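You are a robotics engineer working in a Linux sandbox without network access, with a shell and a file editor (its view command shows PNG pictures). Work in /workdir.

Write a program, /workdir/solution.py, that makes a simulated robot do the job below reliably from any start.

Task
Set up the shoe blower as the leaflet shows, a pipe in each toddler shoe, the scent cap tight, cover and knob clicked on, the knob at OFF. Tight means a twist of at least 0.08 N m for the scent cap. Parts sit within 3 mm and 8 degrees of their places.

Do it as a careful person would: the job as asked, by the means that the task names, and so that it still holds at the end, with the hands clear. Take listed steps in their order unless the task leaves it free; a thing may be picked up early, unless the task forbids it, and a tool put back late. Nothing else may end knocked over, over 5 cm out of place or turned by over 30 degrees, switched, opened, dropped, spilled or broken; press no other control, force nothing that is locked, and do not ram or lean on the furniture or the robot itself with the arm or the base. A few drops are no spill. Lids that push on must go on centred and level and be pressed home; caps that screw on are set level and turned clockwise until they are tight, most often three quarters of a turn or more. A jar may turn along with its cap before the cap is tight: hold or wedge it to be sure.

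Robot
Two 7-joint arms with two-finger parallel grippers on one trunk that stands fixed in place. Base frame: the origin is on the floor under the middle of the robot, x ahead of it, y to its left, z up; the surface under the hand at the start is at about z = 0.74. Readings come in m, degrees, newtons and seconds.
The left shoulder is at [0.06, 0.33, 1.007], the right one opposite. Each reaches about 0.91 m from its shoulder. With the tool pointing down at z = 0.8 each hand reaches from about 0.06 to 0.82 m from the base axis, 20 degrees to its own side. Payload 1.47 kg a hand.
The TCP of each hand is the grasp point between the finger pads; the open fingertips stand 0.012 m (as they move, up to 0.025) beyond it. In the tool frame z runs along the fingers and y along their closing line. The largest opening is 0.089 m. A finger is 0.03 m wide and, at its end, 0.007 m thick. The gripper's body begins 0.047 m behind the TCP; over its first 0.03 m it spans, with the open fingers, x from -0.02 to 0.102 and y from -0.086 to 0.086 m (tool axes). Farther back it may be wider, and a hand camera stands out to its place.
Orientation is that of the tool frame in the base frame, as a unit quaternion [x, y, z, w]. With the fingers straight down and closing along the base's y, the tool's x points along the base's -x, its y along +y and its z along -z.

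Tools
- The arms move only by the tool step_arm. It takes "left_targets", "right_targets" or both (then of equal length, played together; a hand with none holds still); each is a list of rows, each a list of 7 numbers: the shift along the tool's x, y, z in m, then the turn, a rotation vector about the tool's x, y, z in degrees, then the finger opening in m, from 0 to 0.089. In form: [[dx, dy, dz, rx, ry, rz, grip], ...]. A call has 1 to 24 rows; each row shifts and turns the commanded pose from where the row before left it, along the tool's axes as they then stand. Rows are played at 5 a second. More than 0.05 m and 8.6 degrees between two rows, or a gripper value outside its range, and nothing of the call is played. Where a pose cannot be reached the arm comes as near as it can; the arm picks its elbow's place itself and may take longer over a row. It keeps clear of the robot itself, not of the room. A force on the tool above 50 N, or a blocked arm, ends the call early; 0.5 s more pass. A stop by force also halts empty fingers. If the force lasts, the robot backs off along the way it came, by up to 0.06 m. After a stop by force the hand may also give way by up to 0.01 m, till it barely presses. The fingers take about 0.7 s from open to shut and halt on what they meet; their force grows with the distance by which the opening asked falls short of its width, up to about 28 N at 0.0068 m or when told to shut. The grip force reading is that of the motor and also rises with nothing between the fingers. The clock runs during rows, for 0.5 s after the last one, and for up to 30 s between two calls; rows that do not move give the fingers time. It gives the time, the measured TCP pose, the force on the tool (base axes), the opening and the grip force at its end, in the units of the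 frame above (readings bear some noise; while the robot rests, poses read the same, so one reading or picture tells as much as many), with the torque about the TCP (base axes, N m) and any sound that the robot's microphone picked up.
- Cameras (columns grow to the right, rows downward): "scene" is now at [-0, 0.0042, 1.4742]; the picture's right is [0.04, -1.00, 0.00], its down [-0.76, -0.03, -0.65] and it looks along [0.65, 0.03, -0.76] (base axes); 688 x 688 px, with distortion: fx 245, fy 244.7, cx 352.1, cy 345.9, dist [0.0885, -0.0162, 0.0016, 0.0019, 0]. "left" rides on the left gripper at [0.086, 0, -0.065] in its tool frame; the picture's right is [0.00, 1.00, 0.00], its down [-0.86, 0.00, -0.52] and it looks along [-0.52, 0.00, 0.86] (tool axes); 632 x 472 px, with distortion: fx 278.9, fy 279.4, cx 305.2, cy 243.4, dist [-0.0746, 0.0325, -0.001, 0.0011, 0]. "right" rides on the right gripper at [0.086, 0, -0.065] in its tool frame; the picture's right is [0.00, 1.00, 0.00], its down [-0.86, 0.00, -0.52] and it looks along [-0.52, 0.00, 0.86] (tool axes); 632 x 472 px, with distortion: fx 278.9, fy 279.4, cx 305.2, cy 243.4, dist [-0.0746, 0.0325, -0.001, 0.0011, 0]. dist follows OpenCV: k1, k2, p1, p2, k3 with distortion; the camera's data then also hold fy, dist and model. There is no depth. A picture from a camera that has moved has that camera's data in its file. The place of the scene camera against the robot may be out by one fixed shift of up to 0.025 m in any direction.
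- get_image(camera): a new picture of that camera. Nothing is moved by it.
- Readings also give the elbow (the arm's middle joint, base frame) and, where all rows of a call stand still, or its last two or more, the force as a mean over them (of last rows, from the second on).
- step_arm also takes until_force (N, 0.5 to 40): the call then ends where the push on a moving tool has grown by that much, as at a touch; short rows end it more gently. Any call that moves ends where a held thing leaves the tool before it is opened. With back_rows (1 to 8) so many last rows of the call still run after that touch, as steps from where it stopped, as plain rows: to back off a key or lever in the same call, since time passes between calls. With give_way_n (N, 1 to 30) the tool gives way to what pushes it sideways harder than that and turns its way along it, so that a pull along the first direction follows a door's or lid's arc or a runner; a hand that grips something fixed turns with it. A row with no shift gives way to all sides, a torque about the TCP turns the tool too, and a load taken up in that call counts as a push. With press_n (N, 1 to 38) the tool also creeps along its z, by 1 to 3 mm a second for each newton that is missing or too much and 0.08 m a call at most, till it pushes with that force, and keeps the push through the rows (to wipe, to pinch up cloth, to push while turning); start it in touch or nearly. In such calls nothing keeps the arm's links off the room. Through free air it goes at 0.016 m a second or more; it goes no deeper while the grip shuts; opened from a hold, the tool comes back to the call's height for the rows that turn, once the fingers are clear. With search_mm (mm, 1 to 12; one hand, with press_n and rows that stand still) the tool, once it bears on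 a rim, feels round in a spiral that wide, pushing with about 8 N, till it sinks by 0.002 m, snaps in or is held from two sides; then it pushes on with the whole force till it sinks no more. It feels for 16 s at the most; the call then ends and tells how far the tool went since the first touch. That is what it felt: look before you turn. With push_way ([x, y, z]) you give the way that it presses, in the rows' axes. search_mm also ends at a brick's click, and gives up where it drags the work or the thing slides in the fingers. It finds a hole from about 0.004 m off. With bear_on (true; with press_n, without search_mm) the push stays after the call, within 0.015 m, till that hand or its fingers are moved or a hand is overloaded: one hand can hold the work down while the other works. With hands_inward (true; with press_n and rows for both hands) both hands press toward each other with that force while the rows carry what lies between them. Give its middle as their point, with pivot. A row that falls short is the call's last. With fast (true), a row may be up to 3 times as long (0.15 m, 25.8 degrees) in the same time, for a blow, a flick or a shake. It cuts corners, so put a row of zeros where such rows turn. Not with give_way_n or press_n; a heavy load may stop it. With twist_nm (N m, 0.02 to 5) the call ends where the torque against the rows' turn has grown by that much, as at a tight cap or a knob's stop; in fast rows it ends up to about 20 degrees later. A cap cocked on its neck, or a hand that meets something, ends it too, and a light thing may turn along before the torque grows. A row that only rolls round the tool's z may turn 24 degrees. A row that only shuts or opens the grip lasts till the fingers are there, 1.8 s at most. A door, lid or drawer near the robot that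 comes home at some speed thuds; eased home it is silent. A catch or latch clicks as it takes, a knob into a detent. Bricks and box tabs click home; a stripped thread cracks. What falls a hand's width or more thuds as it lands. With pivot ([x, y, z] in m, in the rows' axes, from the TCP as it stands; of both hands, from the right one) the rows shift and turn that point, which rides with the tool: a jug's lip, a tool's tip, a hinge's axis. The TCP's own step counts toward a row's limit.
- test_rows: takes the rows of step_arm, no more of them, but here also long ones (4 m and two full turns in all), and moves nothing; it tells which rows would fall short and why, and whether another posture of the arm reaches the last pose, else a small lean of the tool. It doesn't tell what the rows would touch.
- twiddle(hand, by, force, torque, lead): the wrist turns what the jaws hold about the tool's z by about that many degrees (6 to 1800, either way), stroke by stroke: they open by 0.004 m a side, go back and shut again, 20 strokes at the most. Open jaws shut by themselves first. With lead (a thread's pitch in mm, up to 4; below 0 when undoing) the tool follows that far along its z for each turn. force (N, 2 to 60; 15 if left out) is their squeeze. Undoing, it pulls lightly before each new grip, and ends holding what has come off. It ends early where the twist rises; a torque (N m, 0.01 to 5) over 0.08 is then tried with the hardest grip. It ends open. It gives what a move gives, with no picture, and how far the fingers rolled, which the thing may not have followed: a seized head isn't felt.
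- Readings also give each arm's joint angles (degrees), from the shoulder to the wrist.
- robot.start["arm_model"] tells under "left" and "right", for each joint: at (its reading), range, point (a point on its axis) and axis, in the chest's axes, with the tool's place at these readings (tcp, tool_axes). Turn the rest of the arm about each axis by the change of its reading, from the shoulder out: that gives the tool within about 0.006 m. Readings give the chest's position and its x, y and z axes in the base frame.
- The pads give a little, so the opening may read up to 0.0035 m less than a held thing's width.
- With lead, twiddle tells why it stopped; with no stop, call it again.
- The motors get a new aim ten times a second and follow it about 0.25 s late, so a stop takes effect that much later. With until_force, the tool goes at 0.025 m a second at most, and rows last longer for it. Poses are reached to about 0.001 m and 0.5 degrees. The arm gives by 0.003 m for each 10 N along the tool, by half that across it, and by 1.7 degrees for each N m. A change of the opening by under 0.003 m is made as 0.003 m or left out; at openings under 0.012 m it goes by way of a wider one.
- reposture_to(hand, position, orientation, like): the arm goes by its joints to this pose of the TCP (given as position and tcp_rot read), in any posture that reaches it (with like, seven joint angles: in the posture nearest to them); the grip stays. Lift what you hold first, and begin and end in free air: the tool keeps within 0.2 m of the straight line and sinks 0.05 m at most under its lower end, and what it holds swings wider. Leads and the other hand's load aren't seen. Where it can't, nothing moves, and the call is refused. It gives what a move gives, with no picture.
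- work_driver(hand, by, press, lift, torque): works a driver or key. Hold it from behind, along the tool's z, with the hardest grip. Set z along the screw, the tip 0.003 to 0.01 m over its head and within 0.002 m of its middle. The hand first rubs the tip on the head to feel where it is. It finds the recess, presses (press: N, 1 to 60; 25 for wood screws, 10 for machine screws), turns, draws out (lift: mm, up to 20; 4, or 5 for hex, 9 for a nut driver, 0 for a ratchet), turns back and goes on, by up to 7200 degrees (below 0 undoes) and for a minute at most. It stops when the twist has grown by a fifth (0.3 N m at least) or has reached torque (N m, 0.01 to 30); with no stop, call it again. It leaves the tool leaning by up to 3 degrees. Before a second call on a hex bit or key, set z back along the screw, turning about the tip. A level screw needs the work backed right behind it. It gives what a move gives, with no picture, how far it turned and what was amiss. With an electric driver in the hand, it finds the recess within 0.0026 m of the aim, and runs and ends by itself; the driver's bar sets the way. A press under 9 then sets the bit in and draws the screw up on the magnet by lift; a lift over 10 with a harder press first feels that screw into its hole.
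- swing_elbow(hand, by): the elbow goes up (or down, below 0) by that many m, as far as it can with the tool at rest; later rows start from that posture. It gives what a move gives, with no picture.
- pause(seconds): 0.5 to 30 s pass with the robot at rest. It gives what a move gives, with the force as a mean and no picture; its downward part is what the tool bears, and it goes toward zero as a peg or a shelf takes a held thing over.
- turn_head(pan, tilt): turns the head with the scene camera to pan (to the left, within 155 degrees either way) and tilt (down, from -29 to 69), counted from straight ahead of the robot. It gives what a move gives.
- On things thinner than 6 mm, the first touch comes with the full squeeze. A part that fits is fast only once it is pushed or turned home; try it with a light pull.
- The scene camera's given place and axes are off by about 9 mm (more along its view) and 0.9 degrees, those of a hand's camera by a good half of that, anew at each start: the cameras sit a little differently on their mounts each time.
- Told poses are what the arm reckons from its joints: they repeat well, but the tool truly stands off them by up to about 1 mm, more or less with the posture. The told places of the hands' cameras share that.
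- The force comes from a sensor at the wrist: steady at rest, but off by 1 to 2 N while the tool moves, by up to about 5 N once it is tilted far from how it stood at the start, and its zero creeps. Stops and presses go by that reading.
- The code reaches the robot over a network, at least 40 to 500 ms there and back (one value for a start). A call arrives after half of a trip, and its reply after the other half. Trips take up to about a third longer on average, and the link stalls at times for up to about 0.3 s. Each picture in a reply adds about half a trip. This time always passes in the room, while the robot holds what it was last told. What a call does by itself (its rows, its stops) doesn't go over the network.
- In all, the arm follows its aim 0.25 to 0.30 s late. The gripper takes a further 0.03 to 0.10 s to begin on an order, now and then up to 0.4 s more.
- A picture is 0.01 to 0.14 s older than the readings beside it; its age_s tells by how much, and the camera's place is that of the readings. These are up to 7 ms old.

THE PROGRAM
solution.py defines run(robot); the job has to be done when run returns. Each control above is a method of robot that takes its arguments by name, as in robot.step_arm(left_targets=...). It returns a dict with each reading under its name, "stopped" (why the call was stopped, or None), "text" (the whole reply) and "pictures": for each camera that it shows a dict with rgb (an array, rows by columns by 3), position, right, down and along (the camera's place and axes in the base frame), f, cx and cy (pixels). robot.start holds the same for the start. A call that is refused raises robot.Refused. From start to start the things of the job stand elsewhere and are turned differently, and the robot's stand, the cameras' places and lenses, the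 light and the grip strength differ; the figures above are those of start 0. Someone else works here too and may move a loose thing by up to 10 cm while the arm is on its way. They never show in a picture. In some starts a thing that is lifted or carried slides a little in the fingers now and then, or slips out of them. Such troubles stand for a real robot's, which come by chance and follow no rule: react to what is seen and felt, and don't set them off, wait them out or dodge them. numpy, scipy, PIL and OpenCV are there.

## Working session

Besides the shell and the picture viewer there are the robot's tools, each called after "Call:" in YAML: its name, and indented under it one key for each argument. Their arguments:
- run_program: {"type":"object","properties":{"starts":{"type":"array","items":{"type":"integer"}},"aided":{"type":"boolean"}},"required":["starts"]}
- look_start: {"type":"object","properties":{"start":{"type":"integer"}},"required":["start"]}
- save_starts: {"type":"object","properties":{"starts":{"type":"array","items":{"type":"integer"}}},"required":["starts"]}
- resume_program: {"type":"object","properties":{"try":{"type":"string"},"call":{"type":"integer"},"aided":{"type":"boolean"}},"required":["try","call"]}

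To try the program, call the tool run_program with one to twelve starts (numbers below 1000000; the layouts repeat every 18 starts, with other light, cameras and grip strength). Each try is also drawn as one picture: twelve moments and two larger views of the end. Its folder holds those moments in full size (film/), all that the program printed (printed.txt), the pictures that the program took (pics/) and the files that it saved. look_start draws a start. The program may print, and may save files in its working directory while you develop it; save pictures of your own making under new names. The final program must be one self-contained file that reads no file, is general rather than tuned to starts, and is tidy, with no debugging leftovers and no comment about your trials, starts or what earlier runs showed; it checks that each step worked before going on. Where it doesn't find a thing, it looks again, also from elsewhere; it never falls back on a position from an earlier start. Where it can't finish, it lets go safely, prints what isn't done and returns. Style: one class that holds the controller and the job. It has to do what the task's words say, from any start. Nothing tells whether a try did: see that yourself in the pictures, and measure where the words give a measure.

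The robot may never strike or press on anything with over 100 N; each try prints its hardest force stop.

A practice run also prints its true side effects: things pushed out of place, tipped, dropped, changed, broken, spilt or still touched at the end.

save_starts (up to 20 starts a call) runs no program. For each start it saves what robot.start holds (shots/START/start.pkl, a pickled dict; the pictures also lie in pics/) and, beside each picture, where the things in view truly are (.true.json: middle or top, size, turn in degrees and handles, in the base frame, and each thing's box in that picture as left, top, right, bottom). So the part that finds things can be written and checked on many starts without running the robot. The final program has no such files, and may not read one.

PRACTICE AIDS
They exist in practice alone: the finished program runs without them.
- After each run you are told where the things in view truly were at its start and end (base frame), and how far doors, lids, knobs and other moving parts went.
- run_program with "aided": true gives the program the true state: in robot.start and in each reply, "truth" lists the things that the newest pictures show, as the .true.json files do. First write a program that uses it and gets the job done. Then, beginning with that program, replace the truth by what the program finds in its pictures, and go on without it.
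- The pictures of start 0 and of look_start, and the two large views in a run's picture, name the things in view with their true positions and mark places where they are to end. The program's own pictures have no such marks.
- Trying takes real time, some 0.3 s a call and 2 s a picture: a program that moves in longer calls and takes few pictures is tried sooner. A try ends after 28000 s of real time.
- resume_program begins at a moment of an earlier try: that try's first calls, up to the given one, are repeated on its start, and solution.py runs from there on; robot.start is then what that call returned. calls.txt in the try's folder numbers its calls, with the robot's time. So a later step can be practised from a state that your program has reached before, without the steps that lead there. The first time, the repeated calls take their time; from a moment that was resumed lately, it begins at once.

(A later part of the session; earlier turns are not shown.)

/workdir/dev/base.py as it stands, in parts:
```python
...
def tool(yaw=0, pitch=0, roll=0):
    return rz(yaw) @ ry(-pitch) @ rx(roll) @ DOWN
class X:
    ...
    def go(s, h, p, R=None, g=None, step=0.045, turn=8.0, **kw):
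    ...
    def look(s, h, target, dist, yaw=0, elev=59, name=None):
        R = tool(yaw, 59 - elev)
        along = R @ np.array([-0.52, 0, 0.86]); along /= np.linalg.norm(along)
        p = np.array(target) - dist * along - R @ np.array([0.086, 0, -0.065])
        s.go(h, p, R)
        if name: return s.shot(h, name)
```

Call:
run_program:
  starts: [0]
  aided: true

```text
start 0: the program ran to its end; ended at 21 s after 21 calls; force stops 0; side effects: none; picture: runs/003_start0/film.png
truly, at the start (base frame, m): riser tube middle [0.653, -0.205, 0.773], turned -90.0 degrees; air pipe middle [0.759, -0.205, 0.789], turned -90.0 degrees; riser tube middle [0.653, -0.263, 0.773], turned -90.0 degrees; air pipe middle [0.759, -0.263, 0.789], turned -90.0 degrees; riser tube middle [0.653, -0.321, 0.773], turned -90.0 degrees; air pipe middle [0.759, -0.321, 0.789], turned -90.0 degrees; riser tube middle [0.653, -0.379, 0.773], turned -90.0 degrees; air pipe middle [0.722, -0.451, 0.756], turned 90.0 degrees; air filter middle [0.593, -0.342, 0.77], turned -90.0 degrees; scent cartridge middle [0.59, -0.205, 0.769], turned -90.0 degrees; red toddler shoe middle [0.546, 0.399, 0.778], turned -78.0 degrees; red toddler shoe middle [0.724, 0.423, 0.778], turned -84.0 degrees; blue toddler shoe middle [0.634, 0.418, 0.778], turned -85.0 degrees; blue toddler shoe middle [0.828, 0.419, 0.778], turned -79.0 degrees; filter cover middle [0.53, -0.342, 0.762], turned -90.0 degrees; scent cap middle [0.488, -0.173, 0.759], turned -176.0 degrees
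truly, at the end (base frame, m): riser tube middle [0.653, -0.205, 0.773], turned -90.0 degrees; air pipe middle [0.759, -0.205, 0.789], turned -90.0 degrees; riser tube middle [0.653, -0.263, 0.773], turned -90.0 degrees; air pipe middle [0.759, -0.263, 0.789], turned -90.0 degrees; riser tube middle [0.653, -0.321, 0.773], turned -90.0 degrees; air pipe middle [0.759, -0.321, 0.789], turned -90.0 degrees; riser tube middle [0.653, -0.379, 0.773], turned -90.0 degrees; air pipe middle [0.722, -0.451, 0.756], turned 90.0 degrees; air filter middle [0.593, -0.342, 0.77], turned -90.0 degrees; scent cartridge middle [0.59, -0.205, 0.769], turned -90.0 degrees; red toddler shoe middle [0.546, 0.399, 0.778], turned -78.0 degrees; red toddler shoe middle [0.724, 0.423, 0.778], turned -84.0 degrees; blue toddler shoe middle [0.634, 0.418, 0.778], turned -85.0 degrees; blue toddler shoe middle [0.828, 0.419, 0.778], turned -79.0 degrees; filter cover middle [0.53, -0.342, 0.762], turned -90.0 degrees; scent cap middle [0.488, -0.173, 0.759], turned -176.0 degrees
ht_position', 'right_tcp_rot', 'right_wrist_force', 'right_torque', 'right_gripper_width', 'right_gripper_force', 'right_joint angles', 'right_elbow', "left joints allow a turn about the tool's z of", 'chest position', 'chest axes', 'head pan, tilt', 'truth', 'pictures']) time_s: 1.0
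left_position: [0.3999, 0.1002, 1.0505]
left_tcp_rot: [0.0, 1.0, 0.0, 0.0]
left_wrist_force: [0.1, -0.2, 0.3]
left_torque: [0.04, 0.01, 0.0]
left_gripper_width: 0.0889
left_gripper_force: 0.1
left_joint angles: [38.3, -13.4, -3.8, 117.3, -0.8, 76.1, -145.2]
left_elbow: [0.049, 0.3431, 1.3042]
right_position: [0.4009, -0.2319, 1.0655]
right_tcp_rot: [0.0, 1.0, 0.0, 0.001]
right_wrist_force: [-0.1, 0.3, 0.1]
right_torque: [-0.04, -0.01, 0.01]
right_gripper_width: 0.0889
right_gripper_force: 0.2
right_joint angles: [76.4, -37.7, -43.7, 122.9, -25.1, 86.6, -139.1]
right_elbow: [0.06, -0.4841, 1.262]
left joints allow a turn about the tool's z of: [30.0, -330.0]
chest position: [-0.0002, -0.0, 1.0071]
chest axes: [[1.0, 0.0, 0.0001], [0.0, 1.0, 0.0], [-0.0001, 0.0, 1.0]]
head pan, tilt: [2.3, 49.4] [] 0.5441293716430664
left to [0.677  0.08   1.0398] err [ 0.5 -0.4  0.5] 0.15 F [-0.2, -1.0, 0.7] w 0.0889 j [32.1, 13.1, -8.4, 105.4, -37.1, 25.4, -126.6]
2.205094814300537
left to [0.7737 0.14   1.0642] err [-0.3 -0.7 -1. ] 0.24 F [-0.4, -1.0, 0.3] w 0.0889 j [19.3, 25.0, -3.4, 86.5, -22.1, 27.8, -147.4]
left to [0.7737 0.02   1.0642] err [0.  1.4 0.5] 0.44 F [-0.3, -0.6, 0.2] w 0.0889 j [31.3, 35.4, -6.6, 69.9, -25.0, 36.9, -137.9]
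left to [0.7861 0.02   0.9582] err [-0.3  0.8 -0.6] 0.26 F [0.2, -0.5, 0.0] w 0.0889 j [27.1, 46.9, -1.8, 62.4, -20.0, 41.4, -141.8]
left to [0.7861 0.14   0.9582] err [ 0.1 -2.7  0.4] 0.23 F [0.0, -0.2, 0.2] w 0.0889 j [17.1, 36.1, -1.0, 80.9, -16.8, 31.2, -151.4]
left to [0.6766 0.08   0.9289] err [ 0.6  1.8 -0.2] 0.34 F [0.4, -0.1, 0.2] w 0.0889 j [17.3, 43.2, 8.0, 61.4, -5.7, 75.7, -155.8]
left to [0.7463 0.08   0.9329] err [-56.4   1.3  -0.4] 21.3 F [-0.5, 0.3, 1.0] w 0.0889 j [18.1, 57.1, 8.1, 35.8, -4.8, 91.6, -157.5]
left to [0.45 0.45 1.05] err [-0.2 -1.3  0.8] 0.49 F [0.2, -0.2, -0.1] w 0.0889 j [-113.3, 41.7, 119.3, 115.2, -35.8, 88.8, -165.5]
right to [ 0.5663 -0.29    0.926 ] err [-0.2 -1.3  0.2] 0.16 F [0.4, -0.6, -0.3] w 0.0889 j [120.0, -26.1, -107.1, 111.0, -28.0, 63.8, -155.5]
right to [ 0.6535 -0.29    0.9313] err [-10.2   1.   -1.2] 3.35 F [-0.1, 0.0, -1.2] w 0.0889 j [173.3, -66.2, -132.4, 25.3, -36.8, 120.9, -166.1]
18.18741226196289
```

```bash
cd /workdir; ls -R runs/003_start0 | head -60; head -c 600 runs/003_start0/printed.txt; cat runs/003_start0/calls.txt | head -5 | cut -c1-300; python3 -c "
from PIL import Image
d='runs/003_start0/'
ims=[Image.open(d+n+'.png').rotate(180) for n in ['leaf0','leaf1','leaf2','leaf4','leaf3','base0']]
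W=Image.new('RGB',(632*2,472*3))
for i,im in enumerate(ims): W.paste(im,((i%2)*632,(i//2)*472))
W.save('v/a.png')
"
```

```text
runs/003_start0:
base0.pkl
base0.png
base1.pkl
base1.png
calls.txt
film
film.png
leaf0.pkl
leaf0.png
leaf1.pkl
leaf1.png
leaf2.pkl
leaf2.png
leaf3.pkl
leaf3.png
leaf4.pkl
leaf4.png
pics
printed.txt
scene1.pkl
scene1.png
solution.py
tray0.pkl
tray0.png
tray1.pkl
tray1.png

runs/003_start0/film:
00_0s.png
01_0s.png
02_6s.png
03_6s.png
04_12s.png
05_12s.png
06_18s.png
07_18s.png
08_18s.png
09_18s.png
10_21s.png
11_21s.png

runs/003_start0/pics:
000_left.json
000_left.png
000_right.json
000_right.png
000_scene.json
000_scene.png
003_left.json
003_left.png
005_left.json
005_left.png
008_left.json
008_left.png
010_left.json
010_left.png
012_left.json
012_left.png
015_left.json
/workdir/runs/003_start0 ['.link', 'solution.py', 'printed.txt', 'pics'] True 3.13.15 (main, Aug  5 2026, 12:25:43) [GCC 15.3.0]
left to [0.4  0.1  1.05] err [-0.1  0.2  0.5] 0.0 F [0.1, -0.2, 0.3] w 0.0889 j [38.3, -13.4, -3.8, 117.3, -0.8, 76.1, -145.2]
dict_keys(['stopped', 'text', 'time_s', 'left_position', 'left_tcp_rot', 'left_wrist_force', 'left_torque', 'left_gripper_width', 'left_gripper_force', 'left_joint angles', 'left_elbow', 'right_position', 'right_tcp_rot', 'right_wrist_force', 'right_torque', 'right_gripper_width', 'right_gripper_force', 'right_joint angles', 'right_elbow', "l1 1.0 s step_arm
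2 3.0 s step_arm
3 3.1 s get_image
4 4.3 s step_arm
5 4.3 s get_image
```

View /workdir/v/a.png

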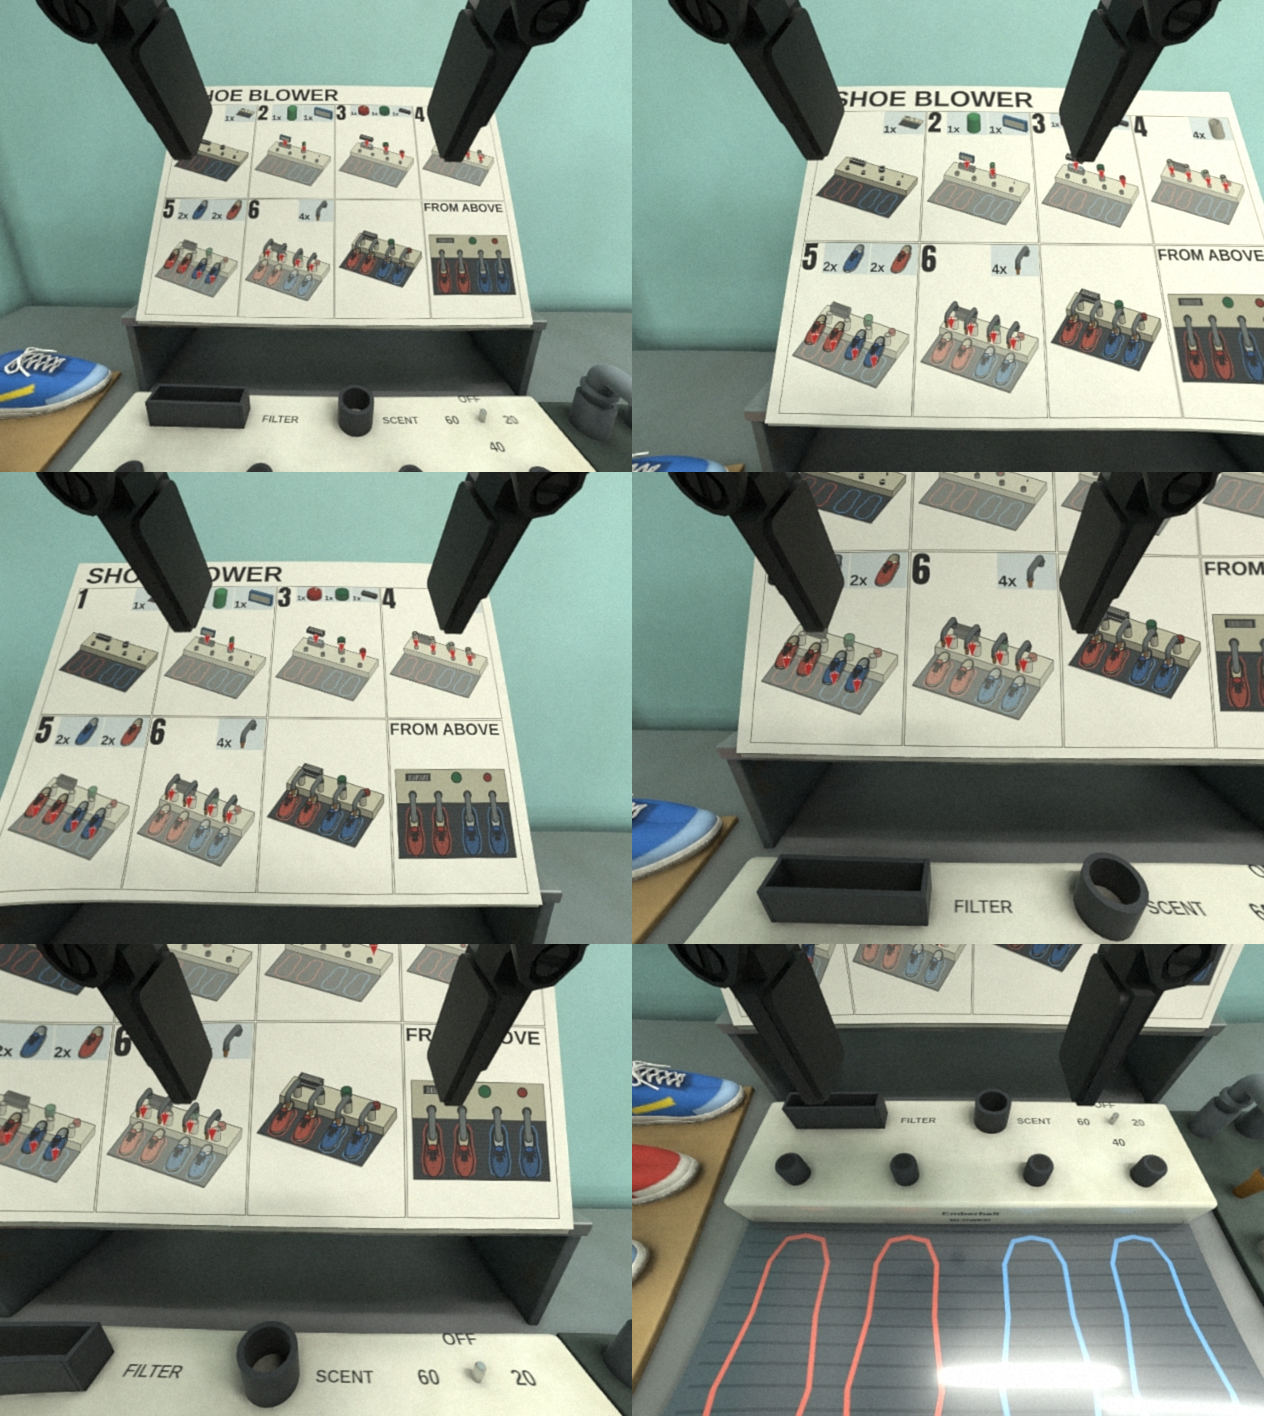

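```bash
cd /workdir; python3 -c "
from PIL import Image
d='runs/003_start0/'
ims=[Image.open(d+n+'.png').rotate(180) for n in ['tray0','tray1','base1']]
W=Image.new('RGB',(632*2,472*2))
for i,im in enumerate(ims): W.paste(im,((i%2)*632,(i//2)*472))
im=Image.open(d+'leaf2.png').rotate(180).crop((260,240,540,420)).resize((632,406),Image.LANCZOS)
W.paste(im,(632,472))
W.save('v/a.png')
"; python3 -c "
import pickle
p=pickle.load(open('/workdir/runs/003_start0/base0.pkl','rb'))
for t in p['truth']: print(t)
" | cut -c1-250
```

```text
{'name': 'riser tube', 'centre': [0.653, -0.205, 0.773], 'size': [0.03, 0.03, 0.05], 'yaw': -90.0, 'tilt': 0, 'foot_top_z': [0.748, 0.798]}
{'name': 'air pipe', 'centre': [0.759, -0.205, 0.789], 'size': [0.028, 0.11, 0.082], 'yaw': -90.0, 'tilt': 0, 'foot_top_z': [0.748, 0.829]}
{'name': 'riser tube', 'centre': [0.653, -0.263, 0.773], 'size': [0.03, 0.03, 0.05], 'yaw': -90.0, 'tilt': 0, 'foot_top_z': [0.748, 0.798]}
{'name': 'air pipe', 'centre': [0.759, -0.263, 0.789], 'size': [0.028, 0.11, 0.082], 'yaw': -90.0, 'tilt': 0, 'foot_top_z': [0.748, 0.829]}
{'name': 'riser tube', 'centre': [0.653, -0.321, 0.773], 'size': [0.03, 0.03, 0.05], 'yaw': -90.0, 'tilt': 0, 'foot_top_z': [0.748, 0.798]}
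{'name': 'air pipe', 'centre': [0.759, -0.321, 0.789], 'size': [0.028, 0.11, 0.082], 'yaw': -90.0, 'tilt': 0, 'foot_top_z': [0.748, 0.829]}
{'name': 'riser tube', 'centre': [0.653, -0.379, 0.773], 'size': [0.03, 0.03, 0.05], 'yaw': -90.0, 'tilt': 0, 'foot_top_z': [0.748, 0.798]}
{'name': 'air pipe', 'centre': [0.722, -0.451, 0.756], 'size': [0.028, 0.11, 0.082], 'yaw': 90.0, 'tilt': 88, 'foot_top_z': [0.738, 0.774]}
{'name': 'air filter', 'centre': [0.593, -0.342, 0.77], 'size': [0.08, 0.014, 0.045], 'yaw': -90.0, 'tilt': 0, 'foot_top_z': [0.748, 0.793]}
{'name': 'scent cartridge', 'centre': [0.59, -0.205, 0.769], 'size': [0.024, 0.024, 0.042], 'yaw': -90.0, 'tilt': 0, 'foot_top_z': [0.748, 0.79]}
{'name': 'red toddler shoe', 'centre': [0.546, 0.399, 0.778], 'size': [0.156, 0.058, 0.06], 'yaw': -78.0, 'tilt': 0, 'foot_top_z': [0.748, 0.808]}
{'name': 'red toddler shoe', 'centre': [0.724, 0.423, 0.778], 'size': [0.156, 0.058, 0.06], 'yaw': -84.0, 'tilt': 0, 'foot_top_z': [0.748, 0.808]}
{'name': 'blue toddler shoe', 'centre': [0.634, 0.418, 0.778], 'size': [0.156, 0.058, 0.06], 'yaw': -85.0, 'tilt': 0, 'foot_top_z': [0.748, 0.808]}
{'name': 'blue toddler shoe', 'centre': [0.828, 0.419, 0.778], 'size': [0.156, 0.058, 0.06], 'yaw': -79.0, 'tilt': 0, 'foot_top_z': [0.748, 0.808]}
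{'name': 'filter cover', 'centre': [0.53, -0.342, 0.762], 'size': [0.094, 0.028, 0.029], 'yaw': -90.0, 'tilt': 0, 'foot_top_z': [0.748, 0.777]}
{'name': 'scent cap', 'centre': [0.488, -0.173, 0.759], 'size': [0.04, 0.04, 0.03], 'yaw': -176.0, 'tilt': 13, 'foot_top_z': [0.738, 0.78]}
```

View /workdir/v/a.png

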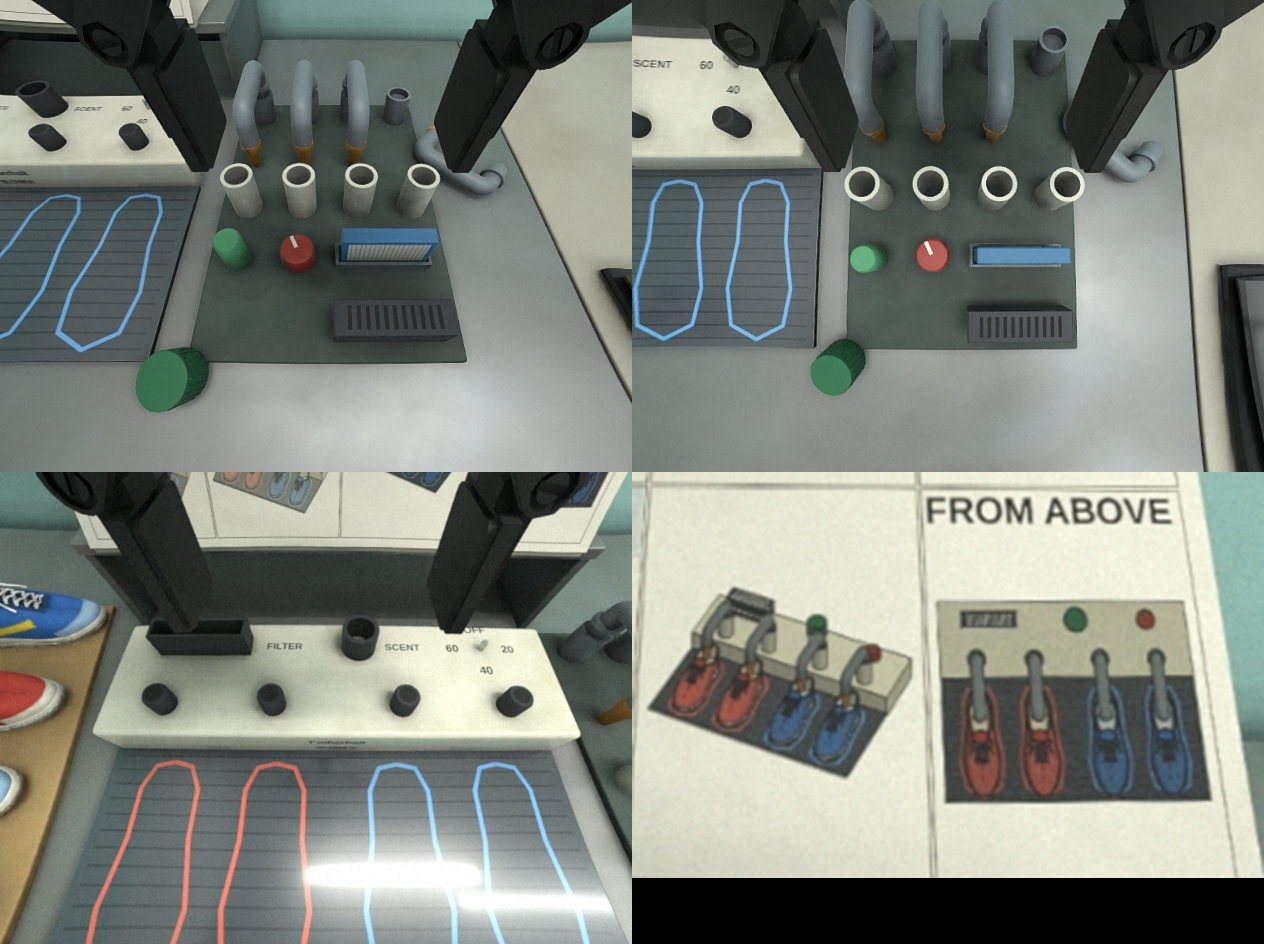

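```bash
cd /workdir && cat > dev/e2.py <<'EOF'
def run(robot):
    x = X(robot)
    # start 3
    x.go('right', [0.40, -0.35, 1.05], tool())
    i=0
    for tgt,d,yaw,el in [([0.62,0.18,0.75],0.30,0,59),([0.62,0.18,0.75],0.30,-40,59),([0.62,0.18,0.75],0.30,-80,65),([0.60,0.2,0.75],0.25,-30,85),
                         ([0.70,0.30,0.79],0.15,0,50),([0.70,0.30,0.79],0.15,-45,50),([0.70,0.30,0.79],0.15,-80,45),([0.70,0.30,0.79],0.16,-40,75),
                         ([0.70,0.17,0.79],0.15,-20,50),([0.70,0.17,0.79],0.15,-60,45),([0.70,0.08,0.79],0.15,-30,45),([0.70,0.08,0.79],0.15,-70,35),
                         ([0.66,0.20,0.78],0.20,-10,25),
                         ([0.60,0.52,0.78],0.22,0,59),([0.60,0.52,0.78],0.20,0,88),([0.60,0.52,0.78],0.22,60,59),([0.60,0.52,0.78],0.22,-60,59),
                         ([0.46,0.51,0.78],0.20,-36,88),([0.46,0.51,0.78],0.20,54,35),([0.75,0.55,0.78],0.22,0,59)]:
        x.look('left', tgt, d, yaw, el, f'L{i:02d}'); i+=1
    x.go('left', [0.45, 0.40, 1.05], tool())
    i=0
    for tgt,d,yaw,el in [([0.60,-0.19,0.76],0.30,0,59),([0.60,-0.19,0.76],0.30,45,59),([0.60,-0.19,0.76],0.30,85,62),([0.58,-0.19,0.76],0.25,20,85),
                         ([0.71,-0.279,0.79],0.17,90,25),([0.71,-0.279,0.79],0.17,70,50),([0.71,-0.2,0.79],0.17,0,50),([0.70,-0.25,0.79],0.16,20,75),
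                         ([0.60,-0.19,0.79],0.14,10,85),([0.54,-0.16,0.77],0.13,0,80),([0.54,-0.2,0.77],0.14,0,45),([0.54,-0.24,0.77],0.14,80,45),
                         ([0.44,-0.14,0.76],0.14,0,45),([0.423,-0.232,0.755],0.16,0,35),([0.423,-0.232,0.755],0.16,90,55),([0.521,-0.055,0.756],0.14,20,60),
                         ([0.70,0.08,0.79],0.15,30,45),([0.70,0.08,0.79],0.15,70,35),([0.66,0.15,0.77],0.28,40,55),([0.423,-0.232,0.755],0.16,170,40)]:
        x.look('right', tgt, d, yaw, el, f'R{i:02d}'); i+=1
EOF
cat dev/base.py dev/e2.py > solution.py
cat > dev/mont.py <<'EOF'
import sys
from PIL import Image, ImageDraw
def mont(files, out='/workdir/v/a.png', cols=3, rot=True, scale=1.0):
    ims=[Image.open(f).convert('RGB') for f in files]
    ims=[(im.rotate(180) if rot else im) for im in ims]
    ims=[im.resize((int(im.width*scale),int(im.height*scale)),Image.LANCZOS) for im in ims]
    w=max(i.width for i in ims); h=max(i.height for i in ims)
    W=Image.new('RGB',(w*min(cols,len(ims)),h*((len(ims)+cols-1)//cols)))
    for i,im in enumerate(ims):
        ImageDraw.Draw(im).text((3,3),files[i].split('/')[-1],fill=(255,255,0))
        W.paste(im,((i%cols)*w,(i//cols)*h))
    W.save(out)
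if __name__=='__main__':
    a=sys.argv[1:]; kw={}
    while '=' in a[0]:
        k,v=a.pop(0).split('='); kw[k]=v if k=='out' else eval(v)
    mont(a,**kw)
EOF
```

```text
(no output)
```

Call:
run_program:
  starts: [3]

```text
start 3: the program ran to its end; ended at 77 s after 82 calls; force stops 0; side effects: none; picture: runs/004_start3/film.png
truly, at the start (base frame, m): riser tube middle [0.603, -0.105, 0.773], turned -90.0 degrees; air pipe middle [0.709, -0.105, 0.789], turned -90.0 degrees; riser tube middle [0.603, -0.163, 0.773], turned -90.0 degrees; air pipe middle [0.709, -0.163, 0.789], turned -90.0 degrees; riser tube middle [0.603, -0.221, 0.773], turned -90.0 degrees; air pipe middle [0.709, -0.221, 0.789], turned -90.0 degrees; riser tube middle [0.603, -0.279, 0.773], turned -90.0 degrees; air pipe middle [0.709, -0.279, 0.789], turned -90.0 degrees; air filter middle [0.543, -0.242, 0.77], turned -90.0 degrees; scent cartridge middle [0.521, -0.055, 0.756], turned 5.0 degrees; red toddler shoe middle [0.457, 0.513, 0.778], turned -36.0 degrees; red toddler shoe middle [0.686, 0.527, 0.778], turned -86.0 degrees; blue toddler shoe middle [0.595, 0.525, 0.778], turned -87.0 degrees; blue toddler shoe middle [0.823, 0.587, 0.777], turned -55.0 degrees; filter cover middle [0.423, -0.232, 0.754], turned 92.0 degrees; scent cap middle [0.438, -0.141, 0.76], turned 125.0 degrees
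truly, at the end (base frame, m): riser tube middle [0.567, -0.118, 0.763], turned -66.0 degrees; air pipe middle [0.709, -0.105, 0.789], turned -90.0 degrees; riser tube middle [0.603, -0.163, 0.773], turned -90.0 degrees; air pipe middle [0.709, -0.163, 0.789], turned -90.0 degrees; riser tube middle [0.603, -0.221, 0.773], turned -92.0 degrees; air pipe middle [0.709, -0.221, 0.789], turned -90.0 degrees; riser tube middle [0.603, -0.279, 0.773], turned -90.0 degrees; air pipe middle [0.709, -0.279, 0.789], turned -90.0 degrees; air filter middle [0.543, -0.242, 0.77], turned -90.0 degrees; scent cartridge middle [0.521, -0.055, 0.756], turned 5.0 degrees; red toddler shoe middle [0.364, 0.543, 0.77], turned -38.0 degrees; red toddler shoe middle [0.686, 0.527, 0.778], turned -86.0 degrees; blue toddler shoe middle [0.595, 0.525, 0.778], turned -87.0 degrees; blue toddler shoe middle [0.823, 0.587, 0.777], turned -55.0 degrees; filter cover middle [0.423, -0.232, 0.754], turned 92.0 degrees; scent cap middle [0.438, -0.141, 0.76], turned 125.0 degrees
.12 F [0.1, -0.1, -0.4] w 0.0888 j [136.0, -95.4, -56.9, 102.7, -88.3, 123.9, -175.4]
right to [ 0.6047 -0.181   0.9129] err [-0.6 -0.4  0.9] 0.28 F [0.3, -0.2, -0.1] w 0.0888 j [169.7, -82.6, -70.6, 48.0, -86.9, 133.9, -156.3]
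right to [ 0.71   -0.3256  0.8556] err [-75.1 103.8  41.4] 63.78 F [0.3, -0.1, 0.1] w 0.0888 j [152.0, -89.4, -66.6, 69.8, -88.5, 121.4, -175.5]
right to [ 0.705  -0.2927  0.8692] err [-70.   70.8  27.7] 35.47 F [0.3, -0.1, 0.0] w 0.0888 j [152.1, -89.4, -66.6, 69.7, -88.5, 121.4, -175.5]
right to [ 0.6955 -0.2     0.8692] err [-0.5 -0.4  0. ] 0.58 F [-0.3, 0.3, 0.1] w 0.0888 j [146.8, -96.1, -68.7, 84.9, -105.9, 104.4, -133.0]
right to [ 0.7215 -0.2422  0.8582] err [-5.2  8.6  2.2] 6.35 F [0.1, 0.3, 0.0] w 0.0888 j [173.6, -84.1, -73.3, 30.4, -100.8, 114.5, -172.3]
right to [ 0.6357 -0.1837  0.8333] err [-0.1 -0.2  0.7] 0.42 F [0.8, -0.1, -0.1] w 0.0888 j [174.6, -88.1, -72.1, 36.1, -93.0, 126.5, -156.1]
right to [ 0.5741 -0.16    0.8065] err [0.  0.4 4. ] 0.73 F [-0.9, -1.1, 6.7] w 0.0904 j [152.3, -99.7, -70.8, 79.5, -85.9, 119.2, -124.6]
right to [ 0.5399 -0.2     0.8265] err [-0.1  0.  -4.3] 0.56 F [-0.5, 0.1, -0.1] w 0.0888 j [121.6, -96.7, -79.8, 127.2, -101.7, 96.9, -113.7]
right to [ 0.54   -0.2401  0.8265] err [ 0.3 13.5 -0.6] 27.04 F [-0.1, 0.1, 0.0] w 0.0888 j [112.9, -97.0, -80.8, 125.6, -91.7, 87.9, -175.2]
right to [ 0.4399 -0.14    0.8165] err [ 0.9 -0.2 -0.3] 0.3 F [-0.4, 0.1, 0.1] w 0.0888 j [123.3, -91.9, -81.4, 141.3, -98.7, 95.3, -96.6]
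right to [ 0.3967 -0.232   0.822 ] err [-1.   0.1  0.1] 0.25 F [-0.4, 0.4, 0.0] w 0.0888 j [93.3, -94.6, -81.7, 163.9, -106.6, 91.1, -104.6]
right to [ 0.423  -0.2338  0.827 ] err [-8.1  1.1 -1.9] 28.47 F [-0.4, 0.2, -0.2] w 0.0888 j [98.5, -96.4, -79.6, 149.0, -88.6, 91.5, -175.5]
right to [ 0.5346 -0.05    0.8106] err [ 0.6  0.2 -0.8] 0.57 F [-0.5, -0.3, 0.3] w 0.0888 j [151.8, -87.2, -84.9, 100.7, -85.5, 95.5, -126.9]
right to [0.6938 0.0764 0.8535] err [-30.9 -25.   -7.5] 3.28 F [-0.4, 0.3, 0.1] w 0.0888 j [175.5, -84.0, -87.4, 65.5, -91.4, 85.2, -146.8]
right to [0.6938 0.063  0.8513] err [-11.4  -5.5  -2.1] 16.67 F [-0.2, 0.2, 0.1] w 0.0888 j [171.0, -86.5, -86.7, 67.5, -88.6, 74.9, -175.1]
right to [0.6057 0.1044 0.9401] err [ 50.9 -32.2 -60.1] 14.07 F [0.2, -0.3, -0.3] w 0.0888 j [175.0, -79.2, -90.3, 65.5, -81.8, 79.6, -168.4]
right to [ 0.4431 -0.2355  0.824 ] err [198.2 284.   51.3] 111.75 F [0.2, -0.1, -0.3] w 0.0888 j [168.5, -85.3, -82.0, 73.6, -87.2, 84.3, -175.5]
```

```bash
cd /workdir; d=runs/004_start3; head -24 $d/printed.txt | cut -c1-170; python3 dev/mont.py $d/L0[4-9].png $d/L1[0-2].png
```

```text
right to [ 0.4  -0.35  1.05] err [-0.4 -0.3  0.3] 0.2 F [0.0, 0.2, 0.0] w 0.0888 j [64.6, -47.1, -46.6, 126.8, -32.1, 89.6, -151.1]
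left to [0.5508 0.18   0.9417] err [ 0.2  0.  -0.2] 0.0 F [0.0, 0.2, -0.1] w 0.0888 j [34.7, 10.1, -18.9, 109.5, 3.7, 61.0, -165.6]
left to [0.567  0.2245 0.9417] err [-0.5 -1.3 -0.3] 0.26 F [-0.2, -0.1, -0.1] w 0.0888 j [-55.8, 47.6, 88.8, 105.3, -48.9, 78.6, -175.2]
left to [0.6115 0.2281 0.9479] err [-31.6  -2.3  -4.1] 28.76 F [0.0, -0.2, 0.0] w 0.0888 j [-42.1, 89.6, 117.2, 97.5, -86.2, 118.5, -175.2]
left to [0.6228 0.1868 0.9029] err [-0.3  0.2 -0.1] 0.26 F [-0.4, -0.2, 0.0] w 0.0888 j [-5.8, 79.0, 99.5, 40.9, -86.4, 130.6, -172.3]
left to [0.6984 0.3    0.8539] err [ 0.8 -1.   0.1] 0.4 F [-0.2, 0.1, 0.0] w 0.0888 j [-46.0, 94.1, 106.1, 87.8, -100.6, 98.5, -140.7]
left to [0.6988 0.3012 0.8539] err [ 0.3  0.1 -0.7] 12.13 F [0.0, 0.0, -0.1] w 0.0888 j [-46.6, 94.5, 106.4, 85.7, -96.7, 97.2, -175.5]
left to [0.6988 0.3071 0.8535] err [ 0.2 -6.  -0.3] 47.39 F [0.0, -0.2, -0.2] w 0.0888 j [-46.6, 94.5, 106.4, 85.7, -96.7, 97.2, -175.4]
left to [0.7176 0.2853 0.8582] err [-18.6  15.4  -4.4] 25.15 F [0.1, -0.4, 0.1] w 0.0888 j [-47.4, 87.2, 99.1, 84.7, -88.7, 91.2, -175.2]
left to [0.6985 0.1706 0.8539] err [1.4 1.9 0. ] 0.47 F [0.5, 0.5, 0.0] w 0.0888 j [-33.0, 85.4, 97.1, 81.4, -91.0, 90.0, -151.1]
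left to [0.6964 0.1762 0.8535] err [-0.8 -3.5 -0. ] 16.74 F [0.2, -0.1, 0.2] w 0.0888 j [-36.7, 88.2, 98.8, 84.4, -89.6, 86.9, -175.4]
left to [0.6938 0.0836 0.8535] err [ 1.1  1.2 -0.4] 0.44 F [0.3, 0.0, -0.1] w 0.0888 j [-26.0, 86.9, 97.0, 80.9, -93.7, 84.8, -154.6]
left to [0.6938 0.097  0.8513] err [-1.1 -7.8  0.9] 21.23 F [-0.2, -0.2, 0.0] w 0.0888 j [-31.7, 87.5, 95.4, 85.3, -88.8, 76.5, -175.4]
left to [0.5873 0.2128 0.8582] err [-0.9  0.7  0.8] 0.33 F [0.3, -0.2, 0.2] w 0.0888 j [-69.0, 85.3, 94.1, 133.4, -112.6, 70.7, -120.2]
left to [0.5722 0.52   0.9033] err [ 0.4 -0.3  1.6] 0.28 F [0.3, -0.2, 0.1] w 0.0888 j [-79.4, 77.5, 101.1, 98.5, -75.8, 99.0, -158.8]
left to [0.6362 0.52   0.8813] err [-11.4  -0.8   3.8] 5.57 F [-0.3, -0.2, -0.2] w 0.0888 j [-39.9, 77.1, 90.4, 43.2, -79.6, 123.0, -175.0]
left to [0.5861 0.4959 0.9033] err [-0.3  0.4  0.1] 0.26 F [0.0, -0.3, -0.3] w 0.0888 j [-75.5, 79.8, 102.5, 97.3, -77.9, 100.8, -95.9]
left to [0.5861 0.5441 0.9033] err [ -0.1 -16.6  -0.3] 43.79 F [0.0, 0.0, 0.0] w 0.0888 j [-75.3, 85.3, 106.7, 94.5, -83.8, 106.2, -175.4]
left to [0.4893 0.4887 0.8813] err [91.7 36.9 20.9] 33.24 F [0.0, 0.3, -0.3] w 0.0888 j [-72.1, 93.2, 114.0, 94.9, -91.6, 115.6, -175.5]
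left to [0.4252 0.4621 0.8699] err [-1.2 -0.4 -0.1] 0.5 F [0.1, -0.1, 0.0] w 0.0888 j [-104.0, 95.5, 109.6, 152.0, -99.9, 108.3, -83.9]
left to [0.7222 0.55   0.9033] err [-6.4 -3.1 -1.4] 1.33 F [-0.1, -0.2, 0.0] w 0.0888 j [-44.0, 80.4, 100.3, 46.4, -90.3, 103.8, -175.5]
left to [0.45 0.4  1.05] err [-1.6  0.8 -0.8] 0.34 F [0.2, -0.3, 0.1] w 0.0888 j [-81.7, 78.1, 128.6, 113.8, -60.8, 118.1, -136.3]
right to [ 0.5308 -0.19    0.9517] err [ 0.5 -0.1 -0.2] 0.2 F [0.1, -0.1, 0.0] w 0.0888 j [126.5, -18.0, -103.6, 112.8, -19.5, 64.4, -149.0]
right to [ 0.551  -0.239   0.9517] err [ 0.4  0.4 -0. ] 0.62 F [0.1, 0.8, -0.4] w 0.0888 j [119.8, -58.4, -81.1, 107.7, -57.4, 87.4, -175.5]
```

View /workdir/v/a.png

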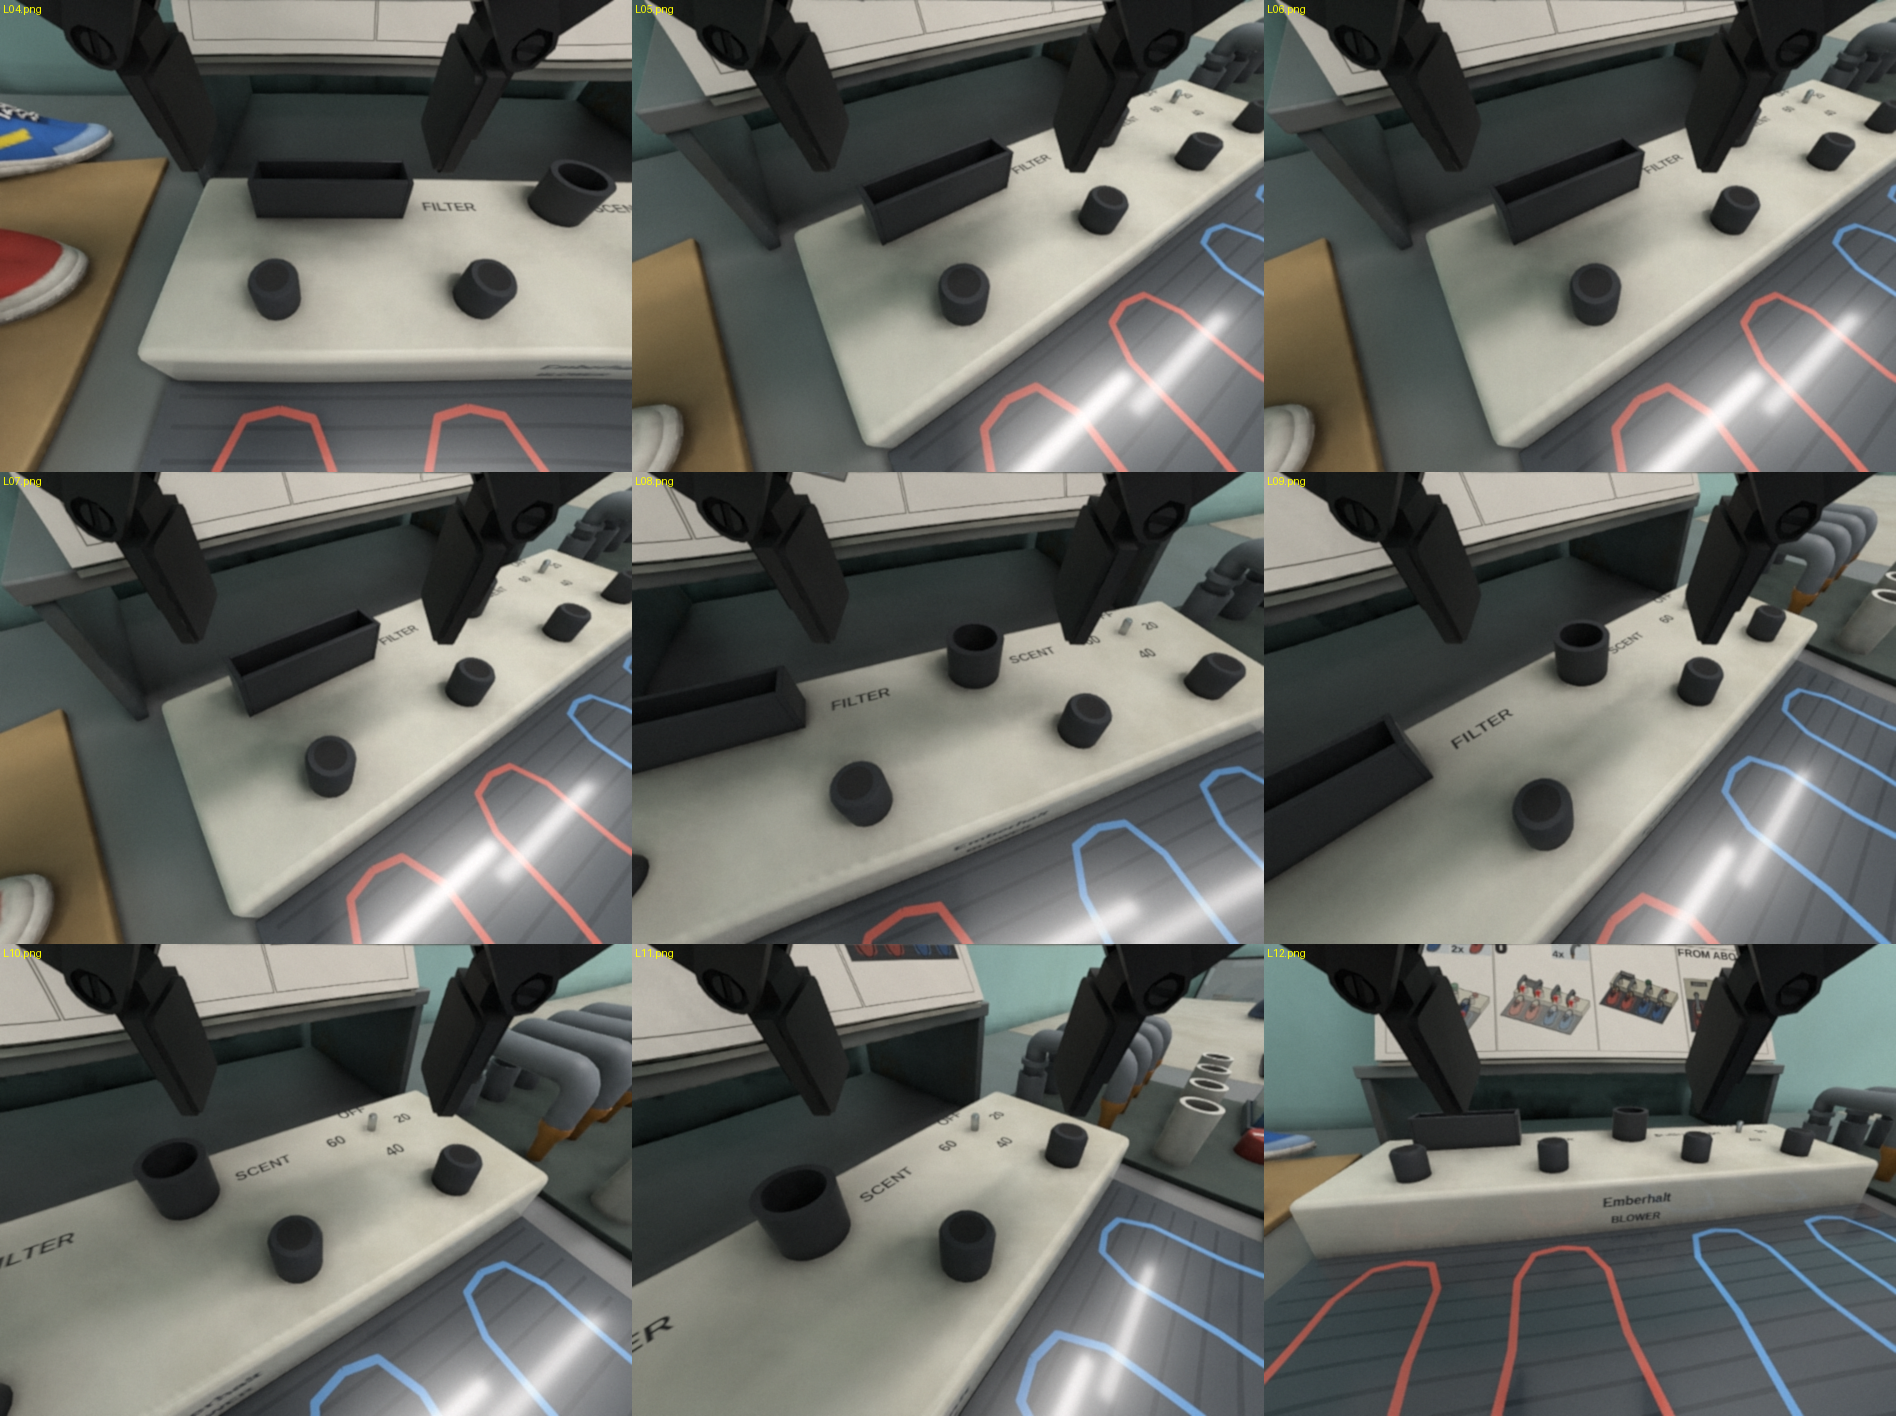

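```bash
cd /workdir; d=runs/004_start3; python3 dev/mont.py $d/R04.png $d/R06.png $d/R07.png $d/R08.png $d/R09.png $d/R11.png $d/R12.png $d/R13.png $d/R15.png; python3 dev/mont.py out=v/b.png $d/L13.png $d/L14.png $d/L15.png $d/L18.png $d/L19.png $d/L00.png
```

```text
(no output)
```

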